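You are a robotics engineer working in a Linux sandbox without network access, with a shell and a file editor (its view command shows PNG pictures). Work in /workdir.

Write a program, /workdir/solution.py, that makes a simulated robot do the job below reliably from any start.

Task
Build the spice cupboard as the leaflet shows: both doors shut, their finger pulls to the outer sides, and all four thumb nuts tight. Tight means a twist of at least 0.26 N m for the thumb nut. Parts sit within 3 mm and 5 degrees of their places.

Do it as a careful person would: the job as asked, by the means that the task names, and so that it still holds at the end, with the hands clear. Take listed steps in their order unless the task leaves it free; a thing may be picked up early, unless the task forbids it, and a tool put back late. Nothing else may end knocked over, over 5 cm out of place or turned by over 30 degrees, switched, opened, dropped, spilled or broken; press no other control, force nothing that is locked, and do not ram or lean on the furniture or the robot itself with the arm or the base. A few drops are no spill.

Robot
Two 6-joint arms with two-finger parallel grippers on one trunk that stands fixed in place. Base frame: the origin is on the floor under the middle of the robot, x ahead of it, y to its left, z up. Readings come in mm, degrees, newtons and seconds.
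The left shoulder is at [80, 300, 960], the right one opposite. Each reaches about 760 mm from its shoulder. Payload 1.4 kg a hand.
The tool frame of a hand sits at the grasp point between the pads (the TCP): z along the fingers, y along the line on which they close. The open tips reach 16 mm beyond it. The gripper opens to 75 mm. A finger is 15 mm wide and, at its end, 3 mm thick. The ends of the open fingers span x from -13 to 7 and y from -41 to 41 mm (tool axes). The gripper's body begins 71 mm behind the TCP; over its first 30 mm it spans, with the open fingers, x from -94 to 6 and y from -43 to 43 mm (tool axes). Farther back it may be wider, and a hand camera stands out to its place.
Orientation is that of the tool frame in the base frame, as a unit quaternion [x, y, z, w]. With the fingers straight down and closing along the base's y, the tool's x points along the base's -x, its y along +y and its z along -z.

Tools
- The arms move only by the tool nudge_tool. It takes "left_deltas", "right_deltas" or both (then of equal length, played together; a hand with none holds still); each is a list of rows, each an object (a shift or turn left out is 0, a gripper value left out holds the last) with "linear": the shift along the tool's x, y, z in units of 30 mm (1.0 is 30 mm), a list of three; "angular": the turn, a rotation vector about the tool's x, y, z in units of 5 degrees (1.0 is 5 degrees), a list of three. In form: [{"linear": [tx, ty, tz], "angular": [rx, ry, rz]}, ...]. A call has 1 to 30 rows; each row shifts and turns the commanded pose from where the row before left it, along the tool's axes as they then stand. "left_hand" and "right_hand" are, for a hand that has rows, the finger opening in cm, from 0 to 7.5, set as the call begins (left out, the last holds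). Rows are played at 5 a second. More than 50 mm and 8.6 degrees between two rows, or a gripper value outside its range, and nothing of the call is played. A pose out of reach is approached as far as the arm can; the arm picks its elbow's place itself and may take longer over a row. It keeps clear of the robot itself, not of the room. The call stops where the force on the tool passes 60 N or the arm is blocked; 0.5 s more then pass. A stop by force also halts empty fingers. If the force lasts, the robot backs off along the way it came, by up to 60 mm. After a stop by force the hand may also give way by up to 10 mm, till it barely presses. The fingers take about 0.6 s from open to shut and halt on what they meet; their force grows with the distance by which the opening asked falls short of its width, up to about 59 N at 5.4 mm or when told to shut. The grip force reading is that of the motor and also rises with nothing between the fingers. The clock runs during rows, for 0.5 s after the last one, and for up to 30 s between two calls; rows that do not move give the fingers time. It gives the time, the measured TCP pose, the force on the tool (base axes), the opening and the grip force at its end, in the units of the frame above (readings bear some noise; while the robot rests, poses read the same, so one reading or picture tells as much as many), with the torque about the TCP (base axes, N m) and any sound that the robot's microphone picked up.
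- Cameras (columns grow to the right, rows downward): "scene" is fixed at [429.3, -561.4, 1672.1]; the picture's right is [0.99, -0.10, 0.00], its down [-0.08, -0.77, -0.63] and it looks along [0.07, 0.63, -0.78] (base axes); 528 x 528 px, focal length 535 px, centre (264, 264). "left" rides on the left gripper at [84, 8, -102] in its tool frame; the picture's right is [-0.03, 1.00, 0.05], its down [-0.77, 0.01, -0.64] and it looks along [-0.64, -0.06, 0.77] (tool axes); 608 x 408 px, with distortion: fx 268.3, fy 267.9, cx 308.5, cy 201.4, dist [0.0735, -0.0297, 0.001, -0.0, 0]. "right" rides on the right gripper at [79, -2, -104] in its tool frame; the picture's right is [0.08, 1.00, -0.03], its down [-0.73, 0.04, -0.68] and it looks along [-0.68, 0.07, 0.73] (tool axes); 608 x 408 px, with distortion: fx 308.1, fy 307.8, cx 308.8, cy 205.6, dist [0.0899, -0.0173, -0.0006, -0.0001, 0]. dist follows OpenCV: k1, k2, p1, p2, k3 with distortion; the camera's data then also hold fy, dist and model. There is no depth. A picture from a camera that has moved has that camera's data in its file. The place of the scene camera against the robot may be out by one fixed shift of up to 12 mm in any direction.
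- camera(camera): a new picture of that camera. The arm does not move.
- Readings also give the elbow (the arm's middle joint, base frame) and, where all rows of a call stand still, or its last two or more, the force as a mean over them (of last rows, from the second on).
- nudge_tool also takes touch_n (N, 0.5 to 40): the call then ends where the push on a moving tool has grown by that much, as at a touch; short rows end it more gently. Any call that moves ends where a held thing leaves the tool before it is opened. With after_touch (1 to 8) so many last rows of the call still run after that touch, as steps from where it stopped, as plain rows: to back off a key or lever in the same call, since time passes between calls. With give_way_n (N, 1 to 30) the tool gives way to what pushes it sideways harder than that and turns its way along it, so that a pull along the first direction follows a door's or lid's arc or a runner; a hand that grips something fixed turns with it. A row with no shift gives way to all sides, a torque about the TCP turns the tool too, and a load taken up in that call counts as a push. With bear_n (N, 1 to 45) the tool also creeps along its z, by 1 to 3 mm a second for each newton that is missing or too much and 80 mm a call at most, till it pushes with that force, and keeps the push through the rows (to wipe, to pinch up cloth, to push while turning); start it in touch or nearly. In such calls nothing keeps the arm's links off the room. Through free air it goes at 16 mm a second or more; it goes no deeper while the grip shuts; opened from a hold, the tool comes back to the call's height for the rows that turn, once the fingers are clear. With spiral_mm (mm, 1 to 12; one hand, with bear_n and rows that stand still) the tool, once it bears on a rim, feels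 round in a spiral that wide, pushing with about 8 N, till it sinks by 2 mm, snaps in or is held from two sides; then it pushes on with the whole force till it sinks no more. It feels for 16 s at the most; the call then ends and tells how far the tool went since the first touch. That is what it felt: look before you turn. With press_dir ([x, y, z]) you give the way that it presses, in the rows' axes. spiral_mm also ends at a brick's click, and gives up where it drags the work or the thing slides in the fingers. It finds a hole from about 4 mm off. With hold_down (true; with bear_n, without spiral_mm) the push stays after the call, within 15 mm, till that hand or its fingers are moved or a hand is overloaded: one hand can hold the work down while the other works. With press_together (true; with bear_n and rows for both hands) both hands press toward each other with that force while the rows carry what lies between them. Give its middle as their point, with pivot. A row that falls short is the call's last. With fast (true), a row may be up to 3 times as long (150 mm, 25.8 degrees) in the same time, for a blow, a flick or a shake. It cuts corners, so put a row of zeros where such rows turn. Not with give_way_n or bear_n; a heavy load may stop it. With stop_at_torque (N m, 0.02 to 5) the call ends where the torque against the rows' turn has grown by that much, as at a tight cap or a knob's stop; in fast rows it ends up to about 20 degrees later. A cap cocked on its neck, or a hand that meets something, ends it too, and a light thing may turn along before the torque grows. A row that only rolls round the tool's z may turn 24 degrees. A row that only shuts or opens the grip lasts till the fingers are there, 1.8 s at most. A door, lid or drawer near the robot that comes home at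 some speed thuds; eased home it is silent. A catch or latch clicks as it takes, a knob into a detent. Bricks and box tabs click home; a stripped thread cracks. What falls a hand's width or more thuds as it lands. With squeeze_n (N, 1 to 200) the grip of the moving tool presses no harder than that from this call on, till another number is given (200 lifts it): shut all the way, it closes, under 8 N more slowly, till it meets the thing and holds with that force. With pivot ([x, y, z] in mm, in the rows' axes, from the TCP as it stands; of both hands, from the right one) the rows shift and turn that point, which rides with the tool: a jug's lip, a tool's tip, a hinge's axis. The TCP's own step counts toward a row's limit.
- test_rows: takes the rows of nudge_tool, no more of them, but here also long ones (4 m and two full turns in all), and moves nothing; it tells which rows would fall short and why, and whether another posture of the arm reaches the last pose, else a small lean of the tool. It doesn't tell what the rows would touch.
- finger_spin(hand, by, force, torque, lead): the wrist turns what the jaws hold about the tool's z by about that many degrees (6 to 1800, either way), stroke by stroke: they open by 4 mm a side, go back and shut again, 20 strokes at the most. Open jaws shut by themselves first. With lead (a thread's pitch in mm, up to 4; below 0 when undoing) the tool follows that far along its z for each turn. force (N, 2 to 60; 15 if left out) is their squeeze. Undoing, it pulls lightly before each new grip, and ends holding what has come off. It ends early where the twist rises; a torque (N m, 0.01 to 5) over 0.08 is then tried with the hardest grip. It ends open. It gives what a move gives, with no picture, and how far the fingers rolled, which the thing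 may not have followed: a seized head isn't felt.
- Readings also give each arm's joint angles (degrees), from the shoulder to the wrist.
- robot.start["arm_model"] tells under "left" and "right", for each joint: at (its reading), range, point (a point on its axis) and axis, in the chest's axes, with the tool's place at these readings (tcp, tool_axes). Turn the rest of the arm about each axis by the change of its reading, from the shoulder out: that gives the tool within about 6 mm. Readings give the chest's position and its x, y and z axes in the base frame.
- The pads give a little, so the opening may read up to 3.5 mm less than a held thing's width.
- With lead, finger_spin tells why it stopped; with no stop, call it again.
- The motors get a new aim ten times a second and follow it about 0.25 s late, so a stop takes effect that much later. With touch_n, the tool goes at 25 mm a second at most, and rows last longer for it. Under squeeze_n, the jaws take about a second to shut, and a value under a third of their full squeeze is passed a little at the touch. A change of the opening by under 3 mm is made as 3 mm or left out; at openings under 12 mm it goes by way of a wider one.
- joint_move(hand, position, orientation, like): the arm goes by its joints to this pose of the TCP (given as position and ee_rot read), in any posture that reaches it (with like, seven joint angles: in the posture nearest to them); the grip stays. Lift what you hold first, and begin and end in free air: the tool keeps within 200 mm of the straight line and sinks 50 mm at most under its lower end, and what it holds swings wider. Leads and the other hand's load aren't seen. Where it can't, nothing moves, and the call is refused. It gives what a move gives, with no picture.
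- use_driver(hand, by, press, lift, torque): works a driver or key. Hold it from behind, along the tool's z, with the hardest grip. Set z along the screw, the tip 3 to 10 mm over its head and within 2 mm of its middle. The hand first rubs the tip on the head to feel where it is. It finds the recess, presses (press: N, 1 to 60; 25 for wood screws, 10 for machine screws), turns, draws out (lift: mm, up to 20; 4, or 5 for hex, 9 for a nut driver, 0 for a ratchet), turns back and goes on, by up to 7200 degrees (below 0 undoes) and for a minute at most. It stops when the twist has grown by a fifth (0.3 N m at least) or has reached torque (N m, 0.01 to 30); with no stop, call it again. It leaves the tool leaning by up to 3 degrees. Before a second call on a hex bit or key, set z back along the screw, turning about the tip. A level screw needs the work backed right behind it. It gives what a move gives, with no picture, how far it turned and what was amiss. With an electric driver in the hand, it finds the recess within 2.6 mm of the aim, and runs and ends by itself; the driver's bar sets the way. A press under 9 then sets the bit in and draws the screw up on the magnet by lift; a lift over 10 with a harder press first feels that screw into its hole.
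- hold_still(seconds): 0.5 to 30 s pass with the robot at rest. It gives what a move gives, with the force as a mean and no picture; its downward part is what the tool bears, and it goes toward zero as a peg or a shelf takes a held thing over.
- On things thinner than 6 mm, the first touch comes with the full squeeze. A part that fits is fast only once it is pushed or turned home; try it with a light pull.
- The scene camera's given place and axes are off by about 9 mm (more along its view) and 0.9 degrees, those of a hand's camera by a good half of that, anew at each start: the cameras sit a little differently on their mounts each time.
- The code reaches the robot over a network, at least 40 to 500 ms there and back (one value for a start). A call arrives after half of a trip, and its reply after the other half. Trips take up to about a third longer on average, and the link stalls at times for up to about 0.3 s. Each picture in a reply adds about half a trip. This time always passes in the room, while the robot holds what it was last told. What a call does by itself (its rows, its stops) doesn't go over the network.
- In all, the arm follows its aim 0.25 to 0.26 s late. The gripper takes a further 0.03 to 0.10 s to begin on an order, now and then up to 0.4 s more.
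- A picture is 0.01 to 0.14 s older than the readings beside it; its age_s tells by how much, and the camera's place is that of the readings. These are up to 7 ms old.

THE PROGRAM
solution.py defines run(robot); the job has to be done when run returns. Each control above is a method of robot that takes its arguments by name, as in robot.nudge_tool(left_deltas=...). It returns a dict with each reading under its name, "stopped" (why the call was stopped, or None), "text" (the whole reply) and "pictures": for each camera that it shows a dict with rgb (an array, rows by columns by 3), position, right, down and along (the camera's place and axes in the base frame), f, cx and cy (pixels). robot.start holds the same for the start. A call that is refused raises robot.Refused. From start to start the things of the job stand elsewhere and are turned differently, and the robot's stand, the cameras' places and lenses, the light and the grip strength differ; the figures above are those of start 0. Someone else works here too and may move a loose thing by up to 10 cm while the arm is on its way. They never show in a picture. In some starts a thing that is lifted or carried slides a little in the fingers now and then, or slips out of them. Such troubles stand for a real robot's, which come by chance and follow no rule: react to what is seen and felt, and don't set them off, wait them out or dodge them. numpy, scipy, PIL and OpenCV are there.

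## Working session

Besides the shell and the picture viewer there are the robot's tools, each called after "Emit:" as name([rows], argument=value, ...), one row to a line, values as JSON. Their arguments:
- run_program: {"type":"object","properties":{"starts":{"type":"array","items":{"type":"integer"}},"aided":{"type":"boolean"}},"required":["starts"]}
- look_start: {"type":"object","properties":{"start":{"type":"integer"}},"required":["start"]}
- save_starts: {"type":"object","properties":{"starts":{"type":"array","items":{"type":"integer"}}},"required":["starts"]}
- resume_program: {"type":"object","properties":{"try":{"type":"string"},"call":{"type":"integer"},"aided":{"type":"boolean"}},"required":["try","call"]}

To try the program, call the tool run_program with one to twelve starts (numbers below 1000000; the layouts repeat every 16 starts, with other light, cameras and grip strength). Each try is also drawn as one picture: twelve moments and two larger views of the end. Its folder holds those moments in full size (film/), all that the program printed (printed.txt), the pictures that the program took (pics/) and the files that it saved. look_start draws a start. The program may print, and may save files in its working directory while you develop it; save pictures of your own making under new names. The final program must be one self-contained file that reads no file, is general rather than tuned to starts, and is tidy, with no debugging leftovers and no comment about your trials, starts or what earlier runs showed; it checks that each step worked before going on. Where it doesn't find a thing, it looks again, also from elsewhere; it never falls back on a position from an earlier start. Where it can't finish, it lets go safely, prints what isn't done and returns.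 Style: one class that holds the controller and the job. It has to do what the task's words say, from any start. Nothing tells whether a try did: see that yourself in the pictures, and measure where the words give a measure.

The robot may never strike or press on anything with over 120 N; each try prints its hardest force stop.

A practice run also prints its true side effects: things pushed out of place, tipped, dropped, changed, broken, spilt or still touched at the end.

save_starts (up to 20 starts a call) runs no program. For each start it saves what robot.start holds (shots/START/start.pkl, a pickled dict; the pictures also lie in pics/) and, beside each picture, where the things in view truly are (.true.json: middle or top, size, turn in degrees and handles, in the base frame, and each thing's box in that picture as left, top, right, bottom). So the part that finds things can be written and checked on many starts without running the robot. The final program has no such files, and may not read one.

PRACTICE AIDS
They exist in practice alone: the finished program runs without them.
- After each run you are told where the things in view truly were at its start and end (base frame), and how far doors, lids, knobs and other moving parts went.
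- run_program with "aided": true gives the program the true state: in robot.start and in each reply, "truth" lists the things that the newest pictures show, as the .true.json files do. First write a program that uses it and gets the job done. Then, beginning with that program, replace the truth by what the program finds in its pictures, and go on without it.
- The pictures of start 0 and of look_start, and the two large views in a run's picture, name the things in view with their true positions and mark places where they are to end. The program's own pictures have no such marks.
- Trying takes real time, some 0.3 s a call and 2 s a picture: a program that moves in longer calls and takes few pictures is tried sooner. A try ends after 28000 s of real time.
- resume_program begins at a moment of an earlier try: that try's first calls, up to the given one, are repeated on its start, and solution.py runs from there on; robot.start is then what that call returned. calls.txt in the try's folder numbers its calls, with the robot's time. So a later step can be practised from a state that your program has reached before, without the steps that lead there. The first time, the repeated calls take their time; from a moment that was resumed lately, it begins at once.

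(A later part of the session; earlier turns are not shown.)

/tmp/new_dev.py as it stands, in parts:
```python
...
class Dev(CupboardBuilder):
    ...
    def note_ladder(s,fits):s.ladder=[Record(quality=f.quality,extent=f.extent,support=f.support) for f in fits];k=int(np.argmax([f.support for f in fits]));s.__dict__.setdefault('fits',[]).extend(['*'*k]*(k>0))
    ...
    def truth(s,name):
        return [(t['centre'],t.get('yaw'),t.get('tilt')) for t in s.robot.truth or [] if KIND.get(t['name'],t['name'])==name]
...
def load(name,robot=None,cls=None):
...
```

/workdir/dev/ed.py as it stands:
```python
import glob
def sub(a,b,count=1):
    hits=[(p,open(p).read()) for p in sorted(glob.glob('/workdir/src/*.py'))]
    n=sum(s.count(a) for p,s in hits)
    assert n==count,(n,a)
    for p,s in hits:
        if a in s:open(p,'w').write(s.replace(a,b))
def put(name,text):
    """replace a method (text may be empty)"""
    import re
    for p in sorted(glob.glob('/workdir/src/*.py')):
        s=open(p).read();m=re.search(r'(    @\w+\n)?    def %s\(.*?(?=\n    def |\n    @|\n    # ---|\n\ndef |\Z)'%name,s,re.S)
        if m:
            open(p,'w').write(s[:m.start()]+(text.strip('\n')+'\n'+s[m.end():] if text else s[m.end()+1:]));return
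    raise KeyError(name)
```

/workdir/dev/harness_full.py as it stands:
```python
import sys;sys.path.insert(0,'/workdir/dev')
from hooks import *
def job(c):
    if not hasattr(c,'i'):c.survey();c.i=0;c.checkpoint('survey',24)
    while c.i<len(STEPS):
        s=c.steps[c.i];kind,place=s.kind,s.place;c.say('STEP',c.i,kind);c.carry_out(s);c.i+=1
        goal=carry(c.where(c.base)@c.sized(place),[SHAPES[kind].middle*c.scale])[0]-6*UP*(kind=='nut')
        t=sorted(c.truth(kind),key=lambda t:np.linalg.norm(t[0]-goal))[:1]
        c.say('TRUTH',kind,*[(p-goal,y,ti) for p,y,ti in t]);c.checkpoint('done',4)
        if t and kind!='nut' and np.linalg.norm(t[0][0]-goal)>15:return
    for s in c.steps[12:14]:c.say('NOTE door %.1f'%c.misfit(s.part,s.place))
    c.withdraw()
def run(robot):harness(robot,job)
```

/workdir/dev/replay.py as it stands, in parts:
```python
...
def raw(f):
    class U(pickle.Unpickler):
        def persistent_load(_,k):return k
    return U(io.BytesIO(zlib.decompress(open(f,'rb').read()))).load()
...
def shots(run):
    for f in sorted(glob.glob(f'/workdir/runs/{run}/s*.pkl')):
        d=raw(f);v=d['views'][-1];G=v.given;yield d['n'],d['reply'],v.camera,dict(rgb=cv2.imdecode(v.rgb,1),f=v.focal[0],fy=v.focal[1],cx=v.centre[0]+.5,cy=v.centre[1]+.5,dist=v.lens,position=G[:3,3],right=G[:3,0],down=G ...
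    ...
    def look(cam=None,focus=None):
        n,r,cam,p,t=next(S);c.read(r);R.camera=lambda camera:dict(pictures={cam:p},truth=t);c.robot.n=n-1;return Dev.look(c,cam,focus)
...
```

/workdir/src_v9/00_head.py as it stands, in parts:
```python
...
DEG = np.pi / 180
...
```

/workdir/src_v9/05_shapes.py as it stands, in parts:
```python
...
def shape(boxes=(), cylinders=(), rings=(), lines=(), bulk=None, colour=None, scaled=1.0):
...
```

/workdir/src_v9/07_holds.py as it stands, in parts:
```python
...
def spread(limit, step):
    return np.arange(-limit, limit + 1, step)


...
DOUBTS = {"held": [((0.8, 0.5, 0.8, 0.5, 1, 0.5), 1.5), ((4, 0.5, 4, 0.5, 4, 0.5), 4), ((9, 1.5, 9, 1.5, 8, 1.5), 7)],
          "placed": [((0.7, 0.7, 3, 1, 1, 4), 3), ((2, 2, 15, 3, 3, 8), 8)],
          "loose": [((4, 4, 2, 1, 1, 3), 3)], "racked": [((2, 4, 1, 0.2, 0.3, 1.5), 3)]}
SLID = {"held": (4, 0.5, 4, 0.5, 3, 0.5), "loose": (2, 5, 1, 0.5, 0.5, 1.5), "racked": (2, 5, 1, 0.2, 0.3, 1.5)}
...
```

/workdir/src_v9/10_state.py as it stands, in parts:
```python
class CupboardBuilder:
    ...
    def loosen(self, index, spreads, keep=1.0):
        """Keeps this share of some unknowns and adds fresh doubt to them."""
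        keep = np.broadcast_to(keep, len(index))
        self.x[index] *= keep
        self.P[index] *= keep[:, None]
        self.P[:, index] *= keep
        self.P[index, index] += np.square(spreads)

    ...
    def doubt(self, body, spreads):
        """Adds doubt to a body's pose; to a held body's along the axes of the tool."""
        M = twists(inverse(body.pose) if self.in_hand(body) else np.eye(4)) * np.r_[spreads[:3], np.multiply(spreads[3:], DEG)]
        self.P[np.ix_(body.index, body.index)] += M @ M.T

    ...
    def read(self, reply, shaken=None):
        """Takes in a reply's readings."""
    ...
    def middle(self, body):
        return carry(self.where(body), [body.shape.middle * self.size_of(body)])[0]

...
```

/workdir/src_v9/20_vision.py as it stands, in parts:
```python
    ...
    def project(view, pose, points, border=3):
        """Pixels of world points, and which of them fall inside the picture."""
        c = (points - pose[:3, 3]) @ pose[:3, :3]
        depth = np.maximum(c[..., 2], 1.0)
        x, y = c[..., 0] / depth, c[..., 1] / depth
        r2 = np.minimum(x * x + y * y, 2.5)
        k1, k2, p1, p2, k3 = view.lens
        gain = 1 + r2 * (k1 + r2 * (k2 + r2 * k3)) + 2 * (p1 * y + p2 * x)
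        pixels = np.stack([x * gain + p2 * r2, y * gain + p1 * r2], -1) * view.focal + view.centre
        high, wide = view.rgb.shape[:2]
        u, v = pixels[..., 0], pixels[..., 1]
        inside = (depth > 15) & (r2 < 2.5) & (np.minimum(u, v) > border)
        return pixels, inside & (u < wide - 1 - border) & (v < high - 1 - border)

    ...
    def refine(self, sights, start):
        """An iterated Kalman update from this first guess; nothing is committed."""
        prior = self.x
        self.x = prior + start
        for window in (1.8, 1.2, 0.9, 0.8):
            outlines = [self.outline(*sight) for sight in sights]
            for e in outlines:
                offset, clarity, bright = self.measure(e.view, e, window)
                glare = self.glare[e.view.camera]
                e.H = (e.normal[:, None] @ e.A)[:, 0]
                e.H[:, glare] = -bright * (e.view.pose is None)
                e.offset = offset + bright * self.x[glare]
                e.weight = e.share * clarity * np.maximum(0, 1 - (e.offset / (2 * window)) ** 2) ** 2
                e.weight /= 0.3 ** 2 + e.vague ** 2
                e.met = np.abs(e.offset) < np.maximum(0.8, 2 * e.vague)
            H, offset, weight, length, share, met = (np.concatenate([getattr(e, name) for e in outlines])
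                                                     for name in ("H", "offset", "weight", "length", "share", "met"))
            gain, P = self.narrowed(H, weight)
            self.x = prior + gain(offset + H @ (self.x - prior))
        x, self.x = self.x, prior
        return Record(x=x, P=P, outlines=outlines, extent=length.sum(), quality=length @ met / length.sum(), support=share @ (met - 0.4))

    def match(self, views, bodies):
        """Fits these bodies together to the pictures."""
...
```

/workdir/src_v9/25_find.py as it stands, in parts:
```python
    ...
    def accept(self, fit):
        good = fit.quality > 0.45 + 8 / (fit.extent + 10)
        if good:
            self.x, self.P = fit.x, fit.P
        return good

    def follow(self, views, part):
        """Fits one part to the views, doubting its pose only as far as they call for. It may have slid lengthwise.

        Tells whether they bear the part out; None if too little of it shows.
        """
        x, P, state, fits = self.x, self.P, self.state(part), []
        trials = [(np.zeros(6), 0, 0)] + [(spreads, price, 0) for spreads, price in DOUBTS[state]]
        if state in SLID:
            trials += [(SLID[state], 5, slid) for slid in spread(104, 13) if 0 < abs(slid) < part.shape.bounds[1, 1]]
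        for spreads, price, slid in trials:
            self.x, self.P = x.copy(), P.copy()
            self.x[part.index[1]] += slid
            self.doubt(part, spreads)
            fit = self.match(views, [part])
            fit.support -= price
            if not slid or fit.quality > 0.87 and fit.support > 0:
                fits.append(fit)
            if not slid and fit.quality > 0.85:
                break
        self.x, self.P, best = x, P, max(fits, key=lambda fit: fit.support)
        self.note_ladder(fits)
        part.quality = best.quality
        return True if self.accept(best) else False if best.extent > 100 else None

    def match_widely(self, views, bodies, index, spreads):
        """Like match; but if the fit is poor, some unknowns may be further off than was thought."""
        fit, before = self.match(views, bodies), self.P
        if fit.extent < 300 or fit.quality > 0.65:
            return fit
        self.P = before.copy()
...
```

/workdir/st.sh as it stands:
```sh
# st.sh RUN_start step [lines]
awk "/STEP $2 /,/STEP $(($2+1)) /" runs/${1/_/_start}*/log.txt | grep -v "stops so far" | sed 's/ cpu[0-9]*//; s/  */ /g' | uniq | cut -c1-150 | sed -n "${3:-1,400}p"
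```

```bash
cd /workdir && cat > e1.py <<'E'
import sys;sys.path.insert(0,'dev')
from ed import *
sub("e.met = np.abs(e.offset) < np.maximum(0.8, 2 * e.vague)","e.met = np.abs(e.offset) < np.clip(2 * e.vague, 0.8, 2.0)")
sub("inside = (depth > 15) &","inside = (depth > 40) &")
put('follow','''
    def follow(self, views, part):
        """Fits one part to the views, doubting its pose only as far as they call for.

        It may have slid lengthwise, and a load may after all sit as it was gripped.
        Tells whether the views bear the part out; None if too little of it shows.
        """
        x, P, state, fits = self.x, self.P, self.state(part), []
        trials = [(spreads, price, 0, 1) for spreads, price in [(np.zeros(6), 0)] + DOUBTS[state]]
        if state == "held" and np.abs(x[part.index[:3]]).max() > 6:
            trials.append((SLID[state], 4, 0, 0))
        if state in SLID:
            trials += [(SLID[state], 5, slid, 1) for slid in spread(104, 13) if 0 < abs(slid) < part.shape.bounds[1, 1]]
        for spreads, price, slid, keep in trials:
            self.x, self.P = x.copy(), P.copy()
            self.loosen(part.index, 0.0, keep)
            self.x[part.index[1]] += slid
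            self.doubt(part, spreads)
            fit = self.match(views, [part])
            fit.support -= price
            if not slid or fit.quality > 0.87 and fit.support > 0:
                fits.append(fit)
            if not slid and fit.quality > 0.85:
                break
        self.x, self.P, best = x, P, max(fits, key=lambda fit: fit.support)
        self.note_ladder(fits)
        part.quality = best.quality
        return True if self.accept(best) else False if best.extent > 100 else None
''')
E
python e1.py && cat > t61.py <<'E'
"""t61.py RUN a b: replay looks a..b from snapshot a, held estimate against truth"""
import sys;sys.path.insert(0,'dev')
from replay import *
run=sys.argv[1].replace('_','_start');a,b=map(int,sys.argv[2:4])
c=load(f'runs/{run}/s{a:04d}.pkl');c.dump=lambda *a:0;R=c.robot.r
for f in sorted(glob.glob(f'runs/{run}/s*.pkl')):
    n=int(f[-8:-4])
    if not a<n<=b:continue
    d=raw(f);v=d['views'][-1];G=v.given;p=dict(rgb=cv2.imdecode(v.rgb,1),f=v.focal[0],fy=v.focal[1],cx=v.centre[0]+.5,cy=v.centre[1]+.5,dist=v.lens,position=G[:3,3],right=G[:3,0],down=G[:3,1],along=G[:3,2])
    c.read(d['reply']);R.camera=lambda camera:dict(pictures={v.camera:p},truth=d['truth']);c.robot.n=n-1
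    hand,part=next((h,A.load) for h,A in c.arms.items() if A.load)
    c.look(v.camera,part if v.camera!=hand else None)
    print('   x',c.x[part.index]/[1,1,1,DEG,DEG,DEG],'off',*[t[0]-c.middle(part) for t in c.truth(part.kind)][:2])
E
python t61.py 025_117 312 316; python t61.py 025_117 316 340;  python t61.py 025_117 350 375
```

```text
[314 737s cpu2] look right track 0.92/212 0.77/4865 0.75/661
   x [ 0.07  1.55  0.69  0.07 -1.12 -0.09] off [ 0.25  0.36 -0.32]
[316 742s cpu2] look right track 0.89/212 0.75/5611 0.77/293
   x [ 0.08  1.47  0.76  0.06 -1.02 -0.09] off [ 0.26  0.4  -0.41]
[324 763s cpu2] look right track 0.83/199 0.78/5138 **** 0.53/693
   x [ 0.58  1.52 -0.33 -2.3   0.09  0.34] off [-0.35 -0.1  -0.15]
[326 767s cpu3] look right track 0.80/199 0.77/5502 * 0.75/807
   x [ 0.08  3.96  0.95 -1.64  1.29  0.2 ] off [-0.39 -2.54 -0.93]
[328 770s cpu3] look right track 0.66/199 0.74/4704 0.81/160
   x [ 0.02  6.84 -0.05 -1.41  0.95  0.14] off [-0.89 -5.13  0.6 ]
[330 775s cpu3] look right track 1.00/199 0.81/4318 * 0.82/601
   x [ 0.51  6.36 -1.12 -0.2   1.07  0.24] off [-1.19 -4.02  1.47]
[332 784s cpu3] look left  1.00/28
   x [ 0.51  6.36 -1.12 -0.2   1.07  0.24] off [ 1.21  6.24 -4.08]
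[334 787s cpu4] look right track 1.00/198 0.78/4066 0.97/2270
   x [ 0.72  7.2  -1.09  0.08  0.9   0.38] off [ 1.6   6.53 -5.42]
[336 790s cpu4] look right track 1.00/199 0.74/3967 0.54/93
   x [ 0.65  6.87 -1.03  0.03  0.88  0.32] off [ 1.5   6.36 -5.36]
[338 793s cpu4] look right track 1.00/199 0.71/3327 0.62/258
   x [ 0.66  6.93 -1.02  0.04  0.91  0.34] off [ 1.55  6.33 -5.41]
[340 796s cpu5] look right track 1.00/199 0.72/4018 * 0.76/634
   x [ 0.77  6.94 -0.29  0.29  0.8   0.42] off [ 1.89  5.77 -5.85]
[352 823s cpu1] look right track 0.87/199 0.83/3767 **** 0.93/1467
   x [-0.03 -0.86 -0.83 -0.21 -0.22  0.05] off [ 0.57  1.67 -0.31]
[356 832s cpu1] look left  1.00/24
   x [-0.02 -0.85 -0.8  -0.2  -0.22  0.05] off [ 0.05  0.58 -0.62]
[358 838s cpu1] look right track 1.00/199 0.69/3379 0.87/499
   x [ 0.05 -1.04 -0.87 -0.23 -0.28  0.02] off [-1.03  1.46 -0.99]
[360 847s cpu2] look right track 0.98/199 0.79/4988 ** 0.76/1119
   x [ 0.87  1.92  3.17  0.47 -0.27 -0.39] off [-0.6  -3.44 -1.97]
[362 854s cpu2] look right track 1.00/199 0.69/1536 0.83/330
   x [-0.3  -0.26  0.18  0.18  0.25 -0.2 ] off [ 0.16  0.98 -1.  ]
[364 861s cpu2] look right track 1.00/199 0.76/4956 0.85/1455
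   x [-0.27 -0.01  0.17  0.08  0.11 -0.18] off [ 0.12  0.86 -0.84]
[367 864s cpu3] look left  0.91/123
   x [-0.16 -0.2   0.31  0.05  0.11 -0.25] off [ 1.13  0.1  -0.79]
[369 869s cpu3] look right track 0.93/199 0.81/3918 0.92/1667
   x [ 0.14 -0.93 -0.14 -0.1   0.11 -0.44] off [ 0.6   1.32 -0.11]
[371 872s cpu3] look right track 0.48/199X 0.81/4302 0.82/1966
   x [ 0.15 -0.96 -0.12 -0.1   0.05 -0.45] off [ 0.62  1.41 -0.17]
[373 876s cpu3] look right track 0.82/199 0.85/4006 0.90/1942
   x [ 0.29 -1.   -0.02 -0.15 -0.02 -0.44] off [ 0.41  1.04 -0.39]
[375 879s cpu3] look right track 0.70/199 0.83/3736 0.97/1437
   x [ 0.27 -1.02 -0.07 -0.16 -0.09 -0.43] off [ 0.46  1.14 -0.28]
```

```bash
cd /workdir && for s in 14 15 17; do sh st.sh 025_144 $s | grep -a "STEP\|PLAN\|WAY\|PASS\|gripped\|LEFT\|ENTRY" | head -24; done;  sh st.sh 025_138 7 | grep -a "STEP\|PLAN\|WAY\|PASS\|gripped\|LEFT\|ENTRY\|DRAG\|SET\|NOTE"; sh st.sh 025_138 8 | head -50
```

```text
[655 1538s] STEP 14 top
[655 1538s] PLAN top right 7.47851353599649 67 0.0
[664 1562s] gripped 4.3 4.841989397910473 [-0.68 -0. -0.39 -0. -0. -0. ]
[665 1564s] WAY right inf 0.0 0.0 4.896359746947441
[668 1571s] PASS 49 4.896359746947441 2.3367069750723815
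[679 1597s] gripped 4.6 4.841989397910473 [ 1.2 -0. 0.55 -0. 0. 0. ]
[681 1601s] LEFT right tip 0 slant 0 gap -1.8 (-1.8) end 25/60 room 39 lag 14
[681 1601s] WAY left inf 0.0 0.0 2.774512779032758
[684 1607s] PASS 192 2.774512779032758 3.1748915572321055
[692 1625s] gripped 9.5 9.683978795820947 [ 0.4 0. -0.32 0. 0. 0. ]
[694 1629s] LEFT left tip 0 slant 30 gap -0.8 (-0.8) end 25/60 room 22 lag 14
[694 1629s] WAY right inf 0.0 0.0 0.27451277903275795
[698 1637s] PASS 55 0.27451277903275795 1.4985905475117525
[705 1649s] gripped 4.6 4.841989397910473 [ 0.56 0. 0.74 -0. -0. 0. ]
[707 1653s] LEFT right tip 0 slant 0 gap -1.8 (-1.8) end 25/60 room 15 lag 35
[707 1653s] WAY left 0.0012716000523794553 0.0 0.0 2.5476097469474412
[724 1696s] REPORT ENTRY 0 5.5 top [ 0.31 -0.17 20.39 -0.19 -0.31 -0.14] F [-2.5, 1.2, -0.3] open 4.6
[728 1705s] LEFT left tip 0 slant -20 gap 20.7 (20.7) end 25/60 room 8 lag 22
[734 1712s] STEP 15 rail
[734 1712s] STEP 15 rail
[734 1712s] PLAN rail left 11.06522085534977 218 -6.0
[745 1741s] gripped 2.4 2.905284299566813 [-1.25 0. 0.49 -0. -0. -0. ]
[746 1742s] WAY left inf 0.0 0.0 11.158169023456583
[750 1758s] PASS 164 11.158169023456583 2.077368697328166
[757 1774s] gripped 2.4 2.905284299566813 [-0.59 0. 0.53 0. -0.01 0. ]
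[759 1778s] LEFT left tip 0 slant 0 gap 2.8 (2.8) end 25/60 room 43 lag 5
[759 1778s] WAY right inf 0.0 0.0 8.976457281477913
[762 1784s] PASS 303 8.976457281477913 1.4038970330310847
[772 1808s] gripped 1.9 2.905284299566813 [-0.54 0. -1.24 -0. -0. 0. ]
[774 1812s] LEFT right tip 0 slant 0 gap 3.2 (3.2) end 25/60 room 24 lag 3
[774 1812s] WAY left inf 0.0 0.0 6.7710312241302555
[778 1819s] PASS 34 6.7710312241302555 0.8359144574756583
[786 1837s] gripped 2.2 2.905284299566813 [-0.28 0. -1.06 0. 0. 0. ]
[788 1841s] LEFT left tip 0 slant 0 gap 3.0 (3.0) end 25/60 room 23 lag 3
[788 1841s] WAY right inf 0.0 0.0 4.702756982151585
[792 1854s] PASS 65 4.702756982151585 0.5924486773714301
[799 1867s] gripped 1.9 2.905284299566813 [ 0.45 -0. 0.14 0. -0. -0. ]
[801 1871s] LEFT right tip 0 slant 0 gap 2.1 (2.1) end 25/60 room 20 lag 5
[801 1871s] WAY left 3.7483038009224527 -12.0 0.0 6.695995539499242
[820 1916s] REPORT ENTRY 0 9.8 rail [ -0.19 -0.77 9.74 -0.01 -12.45 -0.14] F [1.3, 0.8, -0.9] open 1.9
[824 1924s] LEFT left tip 0 slant -20 gap 11.7 (11.7) end 25/60 room 11 lag 2
[826 1924s] STEP 16 nut
[1004 2343s] STEP 17 nut
[1004 2343s] PLAN nut right 5.9535352955909575 76 0.0
[1012 2360s] gripped 23.8 24.212443549058836 [-0.38 0. -1.48 -0. -0. 0. ]
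[1013 2362s] WAY right inf 0.0 0.0 3.2638250599996317
[1016 2369s] PASS 248 3.2638250599996317 2.0449611583809615
[1024 2388s] gripped 11.1 11.62197290354824 [-0.63 -0. -0.27 0. -0. 0. ]
[1026 2392s] LEFT right tip 0 slant 0 gap -0.6 (-0.6) end 25/60 room 24 lag 4
[1026 2392s] WAY left inf 0.0 0.0 0.7638250599996318
[1030 2401s] PASS 346 0.7638250599996318 1.7272173752900855
[1037 2414s] gripped 23.8 24.212443549058836 [-0.63 0. 0.41 -0. -0. 0. ]
[1039 2418s] LEFT left tip 0 slant 0 gap -0.6 (-0.6) end 25/60 room 15 lag 2
[1039 2418s] WAY right 0.009551195810486602 0.0 0.0 3.2638250599996317
[1056 2456s] REPORT ENTRY 0 8.1 nut [ 1.07 -1.1 -0.01 0.17 -0.13 -0.21] F [-8.7, -1.8, -1.3] open 23.8
[1060 2464s] LEFT right tip 0 slant 0 gap 7.1 (7.1) end 25/60 room 13 lag 2
[1264 2879s] LEFT right tip 0 slant -30 gap 3.3 (3.3) end 25/60 room 33 lag 6
[1264 2879s] STEP 18 nut
[342 933s] STEP 7 track
[342 933s] SET DOWN left 90 32 21.56555938720703
[342 933s] PLAN rail left 2.754379895911909 45 -24.0
[356 980s] gripped 2.7 3.1682338209376106 [ 0.64 0. -0.62 -0. 0. -0. ]
[357 982s] SET DOWN left 75 22 18.495197296142578
[364 1009s] LEFT left tip 0 slant 0 gap 9.6 (9.6) end 25/60 room 21 lag 3
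[364 1009s] DRAG [-79.84 5.09 0. ] [47.92 41.92 41.92 35.92 35.92 35.92 29.92 29.92 29.92]
[383 1056s] PLAN track left 10.004058321582255 111 -18.0
[392 1080s] gripped 18.1 17.530893809188115 [-0.65 0. 0.6 0. -0. 0. ]
[393 1082s] WAY left inf 0.0 0.0 2.542058567338714
[396 1092s] PASS 191 2.542058567338714 5.723972247022091
[406 1124s] gripped 18.1 17.530893809188115 [-3.75 -0. 0.48 0. -0.01 -0. ]
[408 1128s] LEFT left tip 0 slant 10 gap -0.3 (-0.3) end 25/60 room 21 lag 2
[408 1128s] WAY right 2.2503886333266325 -18.0 4.0 4.734218035253397
[416 1146s] NOTE slid 15
[417 1148s] WAY right 10.740139218330315 -18.0 12.149806338222902 4.734218035253397
[421 1158s] PASS 172 4.734218035253397 4.083931922758057
[430 1184s] gripped 17.0 17.530893809188115 [-1.07 -0. -0.02 0. 0. -0. ]
[432 1189s] LEFT right tip 0 slant 0 gap 2.9 (2.9) end 25/60 room 26 lag 5
[432 1189s] WAY left inf 0.0 0.0 2.542058567338714
[436 1200s] PASS 191 2.542058567338714 3.0626914310702085
[443 1216s] gripped 16.7 17.530893809188115 [-0.96 -0. 0.04 -0. -0. 0. ]
[445 1220s] LEFT left tip 0 slant 0 gap 1.6 (1.6) end 25/60 room 19 lag 3
[445 1220s] WAY right 2.0782953270757054 -18.0 4.0 4.734218035253397
[460 1258s] REPORT ENTRY 0 4.0 track [ 2.6 -0.58 139.83 0.18 -18.33 -0.4 ] F [0.2, 0.6, 0.5] open 16.5
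[467 1274s] REPORT ENTRY 1 9.7 track [ -0.06 -1.55 134.45 -0.1 -17.94 -0.08] F [0.4, -0.3, 0.5] open 16.5
[472 1288s] LEFT right tip 0 slant -30 gap 3.4 (3.4) end 15/60 room 49 lag 3
[478 1298s] STEP 8 shelf
[478 1298s] STEP 8 shelf
[478 1298s] SET DOWN left 8 0 0.0
[478 1298s] SET DOWN right 30 9 13.149267578125
[478 1298s] PLAN rail right 0.19276644831607062 135 0.0
[481 1309s] look right rail 1.00/184 0.66/6191 0.87/880
[482 1314s] settle [ 2.3 -12.3 37.5] -> 0.72
[483 1314s] look right rail 1.00/184 0.70/5605 0.86/924
[484 1319s] settle [-0.2 -4.8 30.7] -> 0.66
[485 1319s] look right rail 1.00/184 0.68/5124 0.96/1031
[485 1319s] settle -> 0.76
[486 1321s] gripped 2.7 3.1682338209376106 [-0.54 -0. 0.12 0. -0. -0. ]
[487 1323s] SET DOWN right 24 6 13.74849853515625
[490 1337s] settle [ 4.2 3.1 32.8] [-2.3 0.6 -3.9] -> 1.58
[491 1341s] settle [-1.3 0.3 6.6] -> 1.35
[493 1345s] LEFT right tip 0 slant 0 gap 8.1 (8.1) end 25/60 room 16 lag 2
[493 1345s] PLAN shelf right 0.6925667167831909 107 0.0
[495 1348s] look right shelf 1.00/185 0.82/5559 * 0.42/966X
[495 1348s] TROUBLE the shelf is not seen where it should be
[497 1351s] look right 1.00/180 0.81/6559
[499 1354s] look right 0.96/180 0.74/5574
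[501 1357s] look right 1.00/180 0.84/5864
[501 1357s] locate shelf 1.10/0.92 [343. -3. -1.]
[501 1357s] locate shelf 0.68/0.59 [343. 23. -1.]
[501 1357s] locate shelf 1.09/0.92 [343. -3. -1.]
[501 1357s] locate shelf 0.66/0.52 [342. -31. -1.]
[501 1357s] locate shelf 0.65/0.56 [344. 41. -1.]
[503 1367s] look right 0.96/180 0.75/5835
[505 1370s] look right 1.00/180 0.84/6206
[507 1372s] look right 1.00/180 0.84/4914
[507 1372s] CONFIRM shelf 0.86
[507 1372s] PLAN shelf right 0.7016335619858546 107 0.0
[509 1378s] look right shelf 1.00/185 0.81/4563 0.76/1061
[510 1383s] settle [ -0.2 -18.2 35.8] -> 0.93
[511 1383s] look right shelf 0.96/185 0.81/3741 0.86/1161
[512 1388s] settle [ -0.2 -16.5 26.2] -> 1.35
[513 1388s] look right shelf 0.95/185 0.78/2821 0.95/1332
[516 1399s] settle [-1.4 -1. -1.5] [0.9 1.6 0.9] [-1.3 -0.6 0.4] -> 0.56
[517 1401s] gripped 4.3 5.280866093563468 [0.51 0. 0.52 0. 0. 0. ]
[518 1403s] WAY right 0.00849035553568285 0.0 0.0 2.726749889355626
[520 1408s] look right 0.84/1206
[522 1413s] look left shelf 0.70/216 0.66/2123 0.84/875
[522 1413s] watch [2.31 1.51 2.52] [0.16 0.42 0.15] moved [ 0.16 -0.93 0.05] [ 0.22 -0.93 1. ]
[524 1422s] settle [-0.2 -3.1 23. ] [-0.3 2. -0.6] -> 1.84
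[525 1426s] settle [-0.1 0.7 29.8] -> 2.05
[526 1426s] look right 0.84/2051
[528 1431s] look left shelf 1.00/217 0.73/4258 0.82/1330
[528 1431s] watch [0.24 0.51 0.2 ] [0.2 0.14 0.12] moved [ 0.72 -0.22 0.26] [ 0.18 -0.22 -0.29]
[532 1446s] settle [ 0.8 -0. 2.2] [ 0.6 -0.1 -1.3] [-1. 0.1 0.9] [-0.4 0.1 -2.5] -> 1.51
[532 1446s] REPORT hover shelf [ 0.36 -0.55 77.68 -0.04 0.07 -0.14] F [-0.5, -0.2, -2.1] open 4.3
[534 1451s] look left shelf 1.00/217 0.75/4315 0.89/1283
```

```bash
cd /workdir && cat src/40_plan.py
```

```text
    # ------------------------------------------------------------ planning

    @staticmethod
    def twins(part):
        """The turns that leave a part the same."""
        n = SYMMETRY.get(part.kind, 1)
        return turn(2, np.arange(n) * 2 * np.pi / n)

    def grasps(self, part):
        """All ways to hold a part, and which pairs of them let the left hand pass it to the right."""
        if part.kind not in self.holds:
            twins = self.twins(part)
            holds = HOLDS[part.kind] * len(twins)
            g = self.holds[part.kind] = Record(**{key: np.array([h[key] for h in holds]) for key in holds[0]})
            g.foot = twins.repeat(len(holds) // len(twins), 0) @ self.sized(g.foot)
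            g.tools, g.width, g.depth = g.foot @ g.rest, g.width * self.scale, g.depth * self.scale
            g.pairs = self.passable(part, "left", g.tools, g.width)
            g.pairs &= g.pairs.any(0)[:, None]
        return self.holds[part.kind]

    def strain(self, hand, tools, openings, obstacles, slack=0.0):
        """A cost for each row of tool poses that grows near joint limits and obstacles; infinite beyond."""
        q, room = self.reach(hand, tools)
        room = room.min(1) + min(slack, 1.5) * DEG
        gap = np.where(room > 0, 5.0, -1.0)
        for k, opening in itertools.product(range(tools.shape[1]), np.unique(openings)):
            rows = np.flatnonzero((gap > 0) & (openings == opening))
            gap[rows] = np.minimum(gap[rows], slack + self.clearance(hand, q[rows, k], opening, obstacles, most=5.0))
        return np.where(gap > 0, (1 - room / (12 * DEG)).clip(0) + 0.8 * (1 - gap / 5) + 0.5 * q[:, 0, 0] ** 4, np.inf)

    @staticmethod
    def leans(limit):
        return sorted(spread(limit, 6) * DEG, key=abs)

    def leaning(self, part, k, lean):
        """For grasps with leaning fingers: the tool's pose, its opening, and how much of the edge it gets."""
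        g, side = self.grasps(part), np.copysign(1, lean)
        near = 6 * max(0, 1 - abs(lean) / (45 * DEG))
        opening = g.width[k] * np.cos(lean) + g.depth[k] * abs(np.sin(lean)) + near + 6
        slanted = shift(side * g.width[k] / 2, 0, 0) @ turn(1, lean) @ shift(side * (near - opening / 2), 0, 0)
        return (self.where(part) @ g.foot[k] @ slanted @ g.rest[k], opening,
                g.depth[k] * np.cos(lean) - g.width[k] * abs(np.sin(lean)))

    def picks(self, hand, part, wanted, slack=0.0):
        """For each wanted grasp: the cost of taking the part with it, and how far the fingers must lean."""
        g, obstacles = self.grasps(part), self.obstacles(part)
        if part.kind != "track":
            obstacles += [(planes + (0, 0, 0, 2), tips) for planes, tips in self.blocks(part)]
        cost, leans, sunk = np.full(len(wanted), np.inf), np.zeros(len(wanted)), max(0, self.bench - self.lowest(part))
        for lean in self.leans(g.lean.max() * (part.kind != "door" or self.state(part) == "loose")):
            rows = np.flatnonzero(wanted & (cost > 12 * lean ** 2) & (abs(lean) / DEG < g.lean + 1))
            tools, openings, bite = self.leaning(part, rows, lean)
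            tools = shift(0, 0, sunk + min(2.0, 7 * abs(lean))) @ tools
            way = np.stack([tools, tools @ shift(0, 0, -20), tools @ shift(0, 0, -45), shift(0, 0, 26) @ tools], 1)
            new = self.strain(hand, way, openings, obstacles, slack) + 12 * lean ** 2 + 15 / bite - 15 / g.depth[rows]
            better = new < cost[rows]
            cost[rows[better]], leans[rows[better]] = new[better], lean
        return cost, leans

    def raised(self, part, place, height, lean=0.0):
        """The part's pose so far over its place, leaning about the edge that is then the lowest."""
        edge = self.sized(shift(part.shape.bounds[int(lean > 0), 0], 0, 0))
        centred = shift(-edge[0, 3] * (1 - np.cos(lean)) * (part.kind != "shelf"), 0, height)
        return self.where(self.base) @ self.sized(place) @ centred @ edge @ turn(1, lean) @ inverse(edge)

    def placings(self, hand, part, place, tools, widths, slack=0.0):
        """For each grasp: the cost of fitting the part with it, the lean, and the height of letting go."""
        fit = FITS[part.kind]
        entry = (fit.entry - place[2, 3]) * self.scale
        heights = np.r_[entry + 8, np.linspace(max(entry - 8, 0), 0, 1 + int(entry / 14), False), min(4, entry / 4), 0]
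        cost, leans, ends = np.full(len(tools), np.inf), np.zeros(len(tools)), np.zeros(len(tools))
        obstacles = self.obstacles(part)
        stations = shift(0, (0, -DOOR_AJAR)[:1 + (part.kind == "door")], 0)
        for lean in self.leans(fit.lean):
            rows, worst = np.flatnonzero(cost > abs(lean) * fit.lean_cost), np.zeros(len(cost))
            for height in heights[:2 if lean and "plank" in part.kind else None]:
                way = self.raised(part, place, height, lean) @ stations @ tools[rows, None]
                worst[rows] = np.maximum(worst[rows], self.strain(hand, way, widths[rows] + 7, obstacles, slack))
                rows = rows[worst[rows] < np.inf]
                if height < entry and height <= fit.slide * self.scale + 0.5:
                    may_topple = height > (4 if part.kind == "track" else entry - 16 * ("plank" in part.kind))
                    new = worst[rows] + abs(lean) * fit.lean_cost + height / 25 + (height / 70) ** 2 + 8 * may_topple
                    better = new < cost[rows]
                    cost[rows[better]], leans[rows[better]], ends[rows[better]] = new[better], lean, height
        return cost, leans, ends

    def prospects(self, part, place):
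        """For each hand and grasp, the cost of getting the part to its place, passing it on where that helps."""
        g, onward = self.grasps(part), {}
        for hand in SIDE:
            cost = np.full(len(g.cost), np.inf)
            cost[g.fits] = self.placings(hand, part, place, g.tools[g.fits], g.width[g.fits])[0]
            onward[hand] = g.cost + np.resize(cost.reshape(len(self.twins(part)), -1).min(0), len(cost))
        for hand, pairs in 3 * [("left", g.pairs), ("right", g.pairs.T)]:
            onward[hand] = np.minimum(onward[hand], np.where(pairs, onward[OTHER[hand]], np.inf).min(1) + PASS_COST + g.cost / 2)
        return onward

    def best_pick(self, parts, onward=None, slack=0.0):
        """The cheapest way to take one of these parts, given each grasp's onward cost. With slack it may brush things."""
        options, onward = [], onward or dict.fromkeys(SIDE, self.grasps(parts[0]).cost)
        for hand, part in itertools.product(SIDE, parts):
            picking, leans = self.picks(hand, part, onward[hand] < np.inf, slack)
            x, y, _ = self.middle(part)
            total = picking + onward[hand] + abs(y) / 1000 - x / 50 * (part.kind == "long plank")
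            k = total.argmin()
            sure = total[k] < np.inf and self.leaning(part, k, leans[k])[2] > 5 and all(b.parent is not part for b in self.bodies)
            options.append(Record(cost=total[k], hand=hand, part=part, k=k, lean=leans[k], sure=sure))
        return min(options, key=lambda option: option.cost + 10 * (not option.sure))

    def best_fit(self, hand, place):
        """How a hand best fits its load, held as it is."""
        part, twins = self.arms[hand].load, self.twins(self.arms[hand].load)
        cost, leans, ends = self.placings(hand, part, place, twins @ self.held(hand), np.full(len(twins), self.arms[hand].opening), 1.5)
        k = cost.argmin()
        return Record(part=part, place=place, cost=cost[k], twin=twins[k], lean=leans[k], end=ends[k])

    def held(self, hand):
        """The tool's pose as seen from its load."""
        return inverse(self.where(self.arms[hand].load)) @ self.where(hand)

    def meeting_poses(self, part, count):
        """Poses of a part in the free air between the arms."""
        x, y, z, yaw, axis, tilt = self.rng.uniform((300, -110, 960, -np.pi, -np.pi, 0), (470, 110, 1140, np.pi, np.pi, 1.5), (count, 6)).T
        return shift(x, y, z) @ turn(2, axis) @ turn(1, tilt) @ turn(2, yaw) @ self.sized(shift(*-part.shape.middle))

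    def passable(self, part, giver, tools, widths):
        """For each of the giver's grasps, those with which the other hand can take the part over."""
        g, poses = self.holds[part.kind], self.meeting_poses(part, 1500)
        able = [np.array([joint_room(backward(hand, poses @ tool)) > 10 * DEG for tool in choice], np.float32)
                for hand, choice in ((giver, tools), (OTHER[giver], g.tools))]
        good = able[0] @ able[1].T > 3
        for width in np.unique(g.width):
            balls = self.hand_beads(OTHER[giver], width + 12)
            good &= (g.width != width) | (self.gap(balls, g.tools, self.blocks(part, np.eye(4)), 1.0) > 0)
            for row, tool, own in zip(good, tools, widths):
                k = np.flatnonzero(row & (g.width == width))
                row[k] = self.gap(balls, inverse(tool) @ g.tools[k], self.hand_blocks(giver, np.eye(4), own + 10), 6.0) > 5
        return good

    def meeting(self, giver, k):
        """The giver's joint angles for passing its load into this grasp, or None."""
        taker, part = OTHER[giver], self.arms[giver].load
        g, poses, obstacles = self.grasps(part), self.meeting_poses(part, 12000), self.obstacles()
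        backs = shift(0, 0, (0, -25, -60))
        giving, room = self.reach(giver, poses[:, None] @ self.held(giver) @ backs)
        taking, other_room = self.reach(taker, poses[:, None] @ g.tools[k] @ backs)
        room = np.minimum(room, other_room).min(1)
        cost = effort(giving[:, 0], self.joints(giver)) / 1500 - room.clip(None, 16 * DEG) / (8 * DEG) - poses[:, 2, 2]
        opening = self.arms[giver].opening + 10
        for i in sorted(np.flatnonzero(room > 2 * DEG), key=cost.item)[:60]:
            if (self.clearance(giver, giving[i], opening, obstacles, part).min() > 15
                    and self.clearance(taker, taking[i], g.width[k] + 12, obstacles).min() > 15
                    and self.clearance(taker, taking[i], g.width[k] + 12, self.arm_blocks(giver, giving[i, 0], opening)).min() > 3):
                return giving[i, 0]
        return None
```

```bash
cd /workdir && python build.py dev && mkdir -p src_v10 && cp src/* src_v10/ && find runs/025_* -name '*.pkl' -delete && du -sh runs
```

```text
undefined set()
1.4G	runs
```

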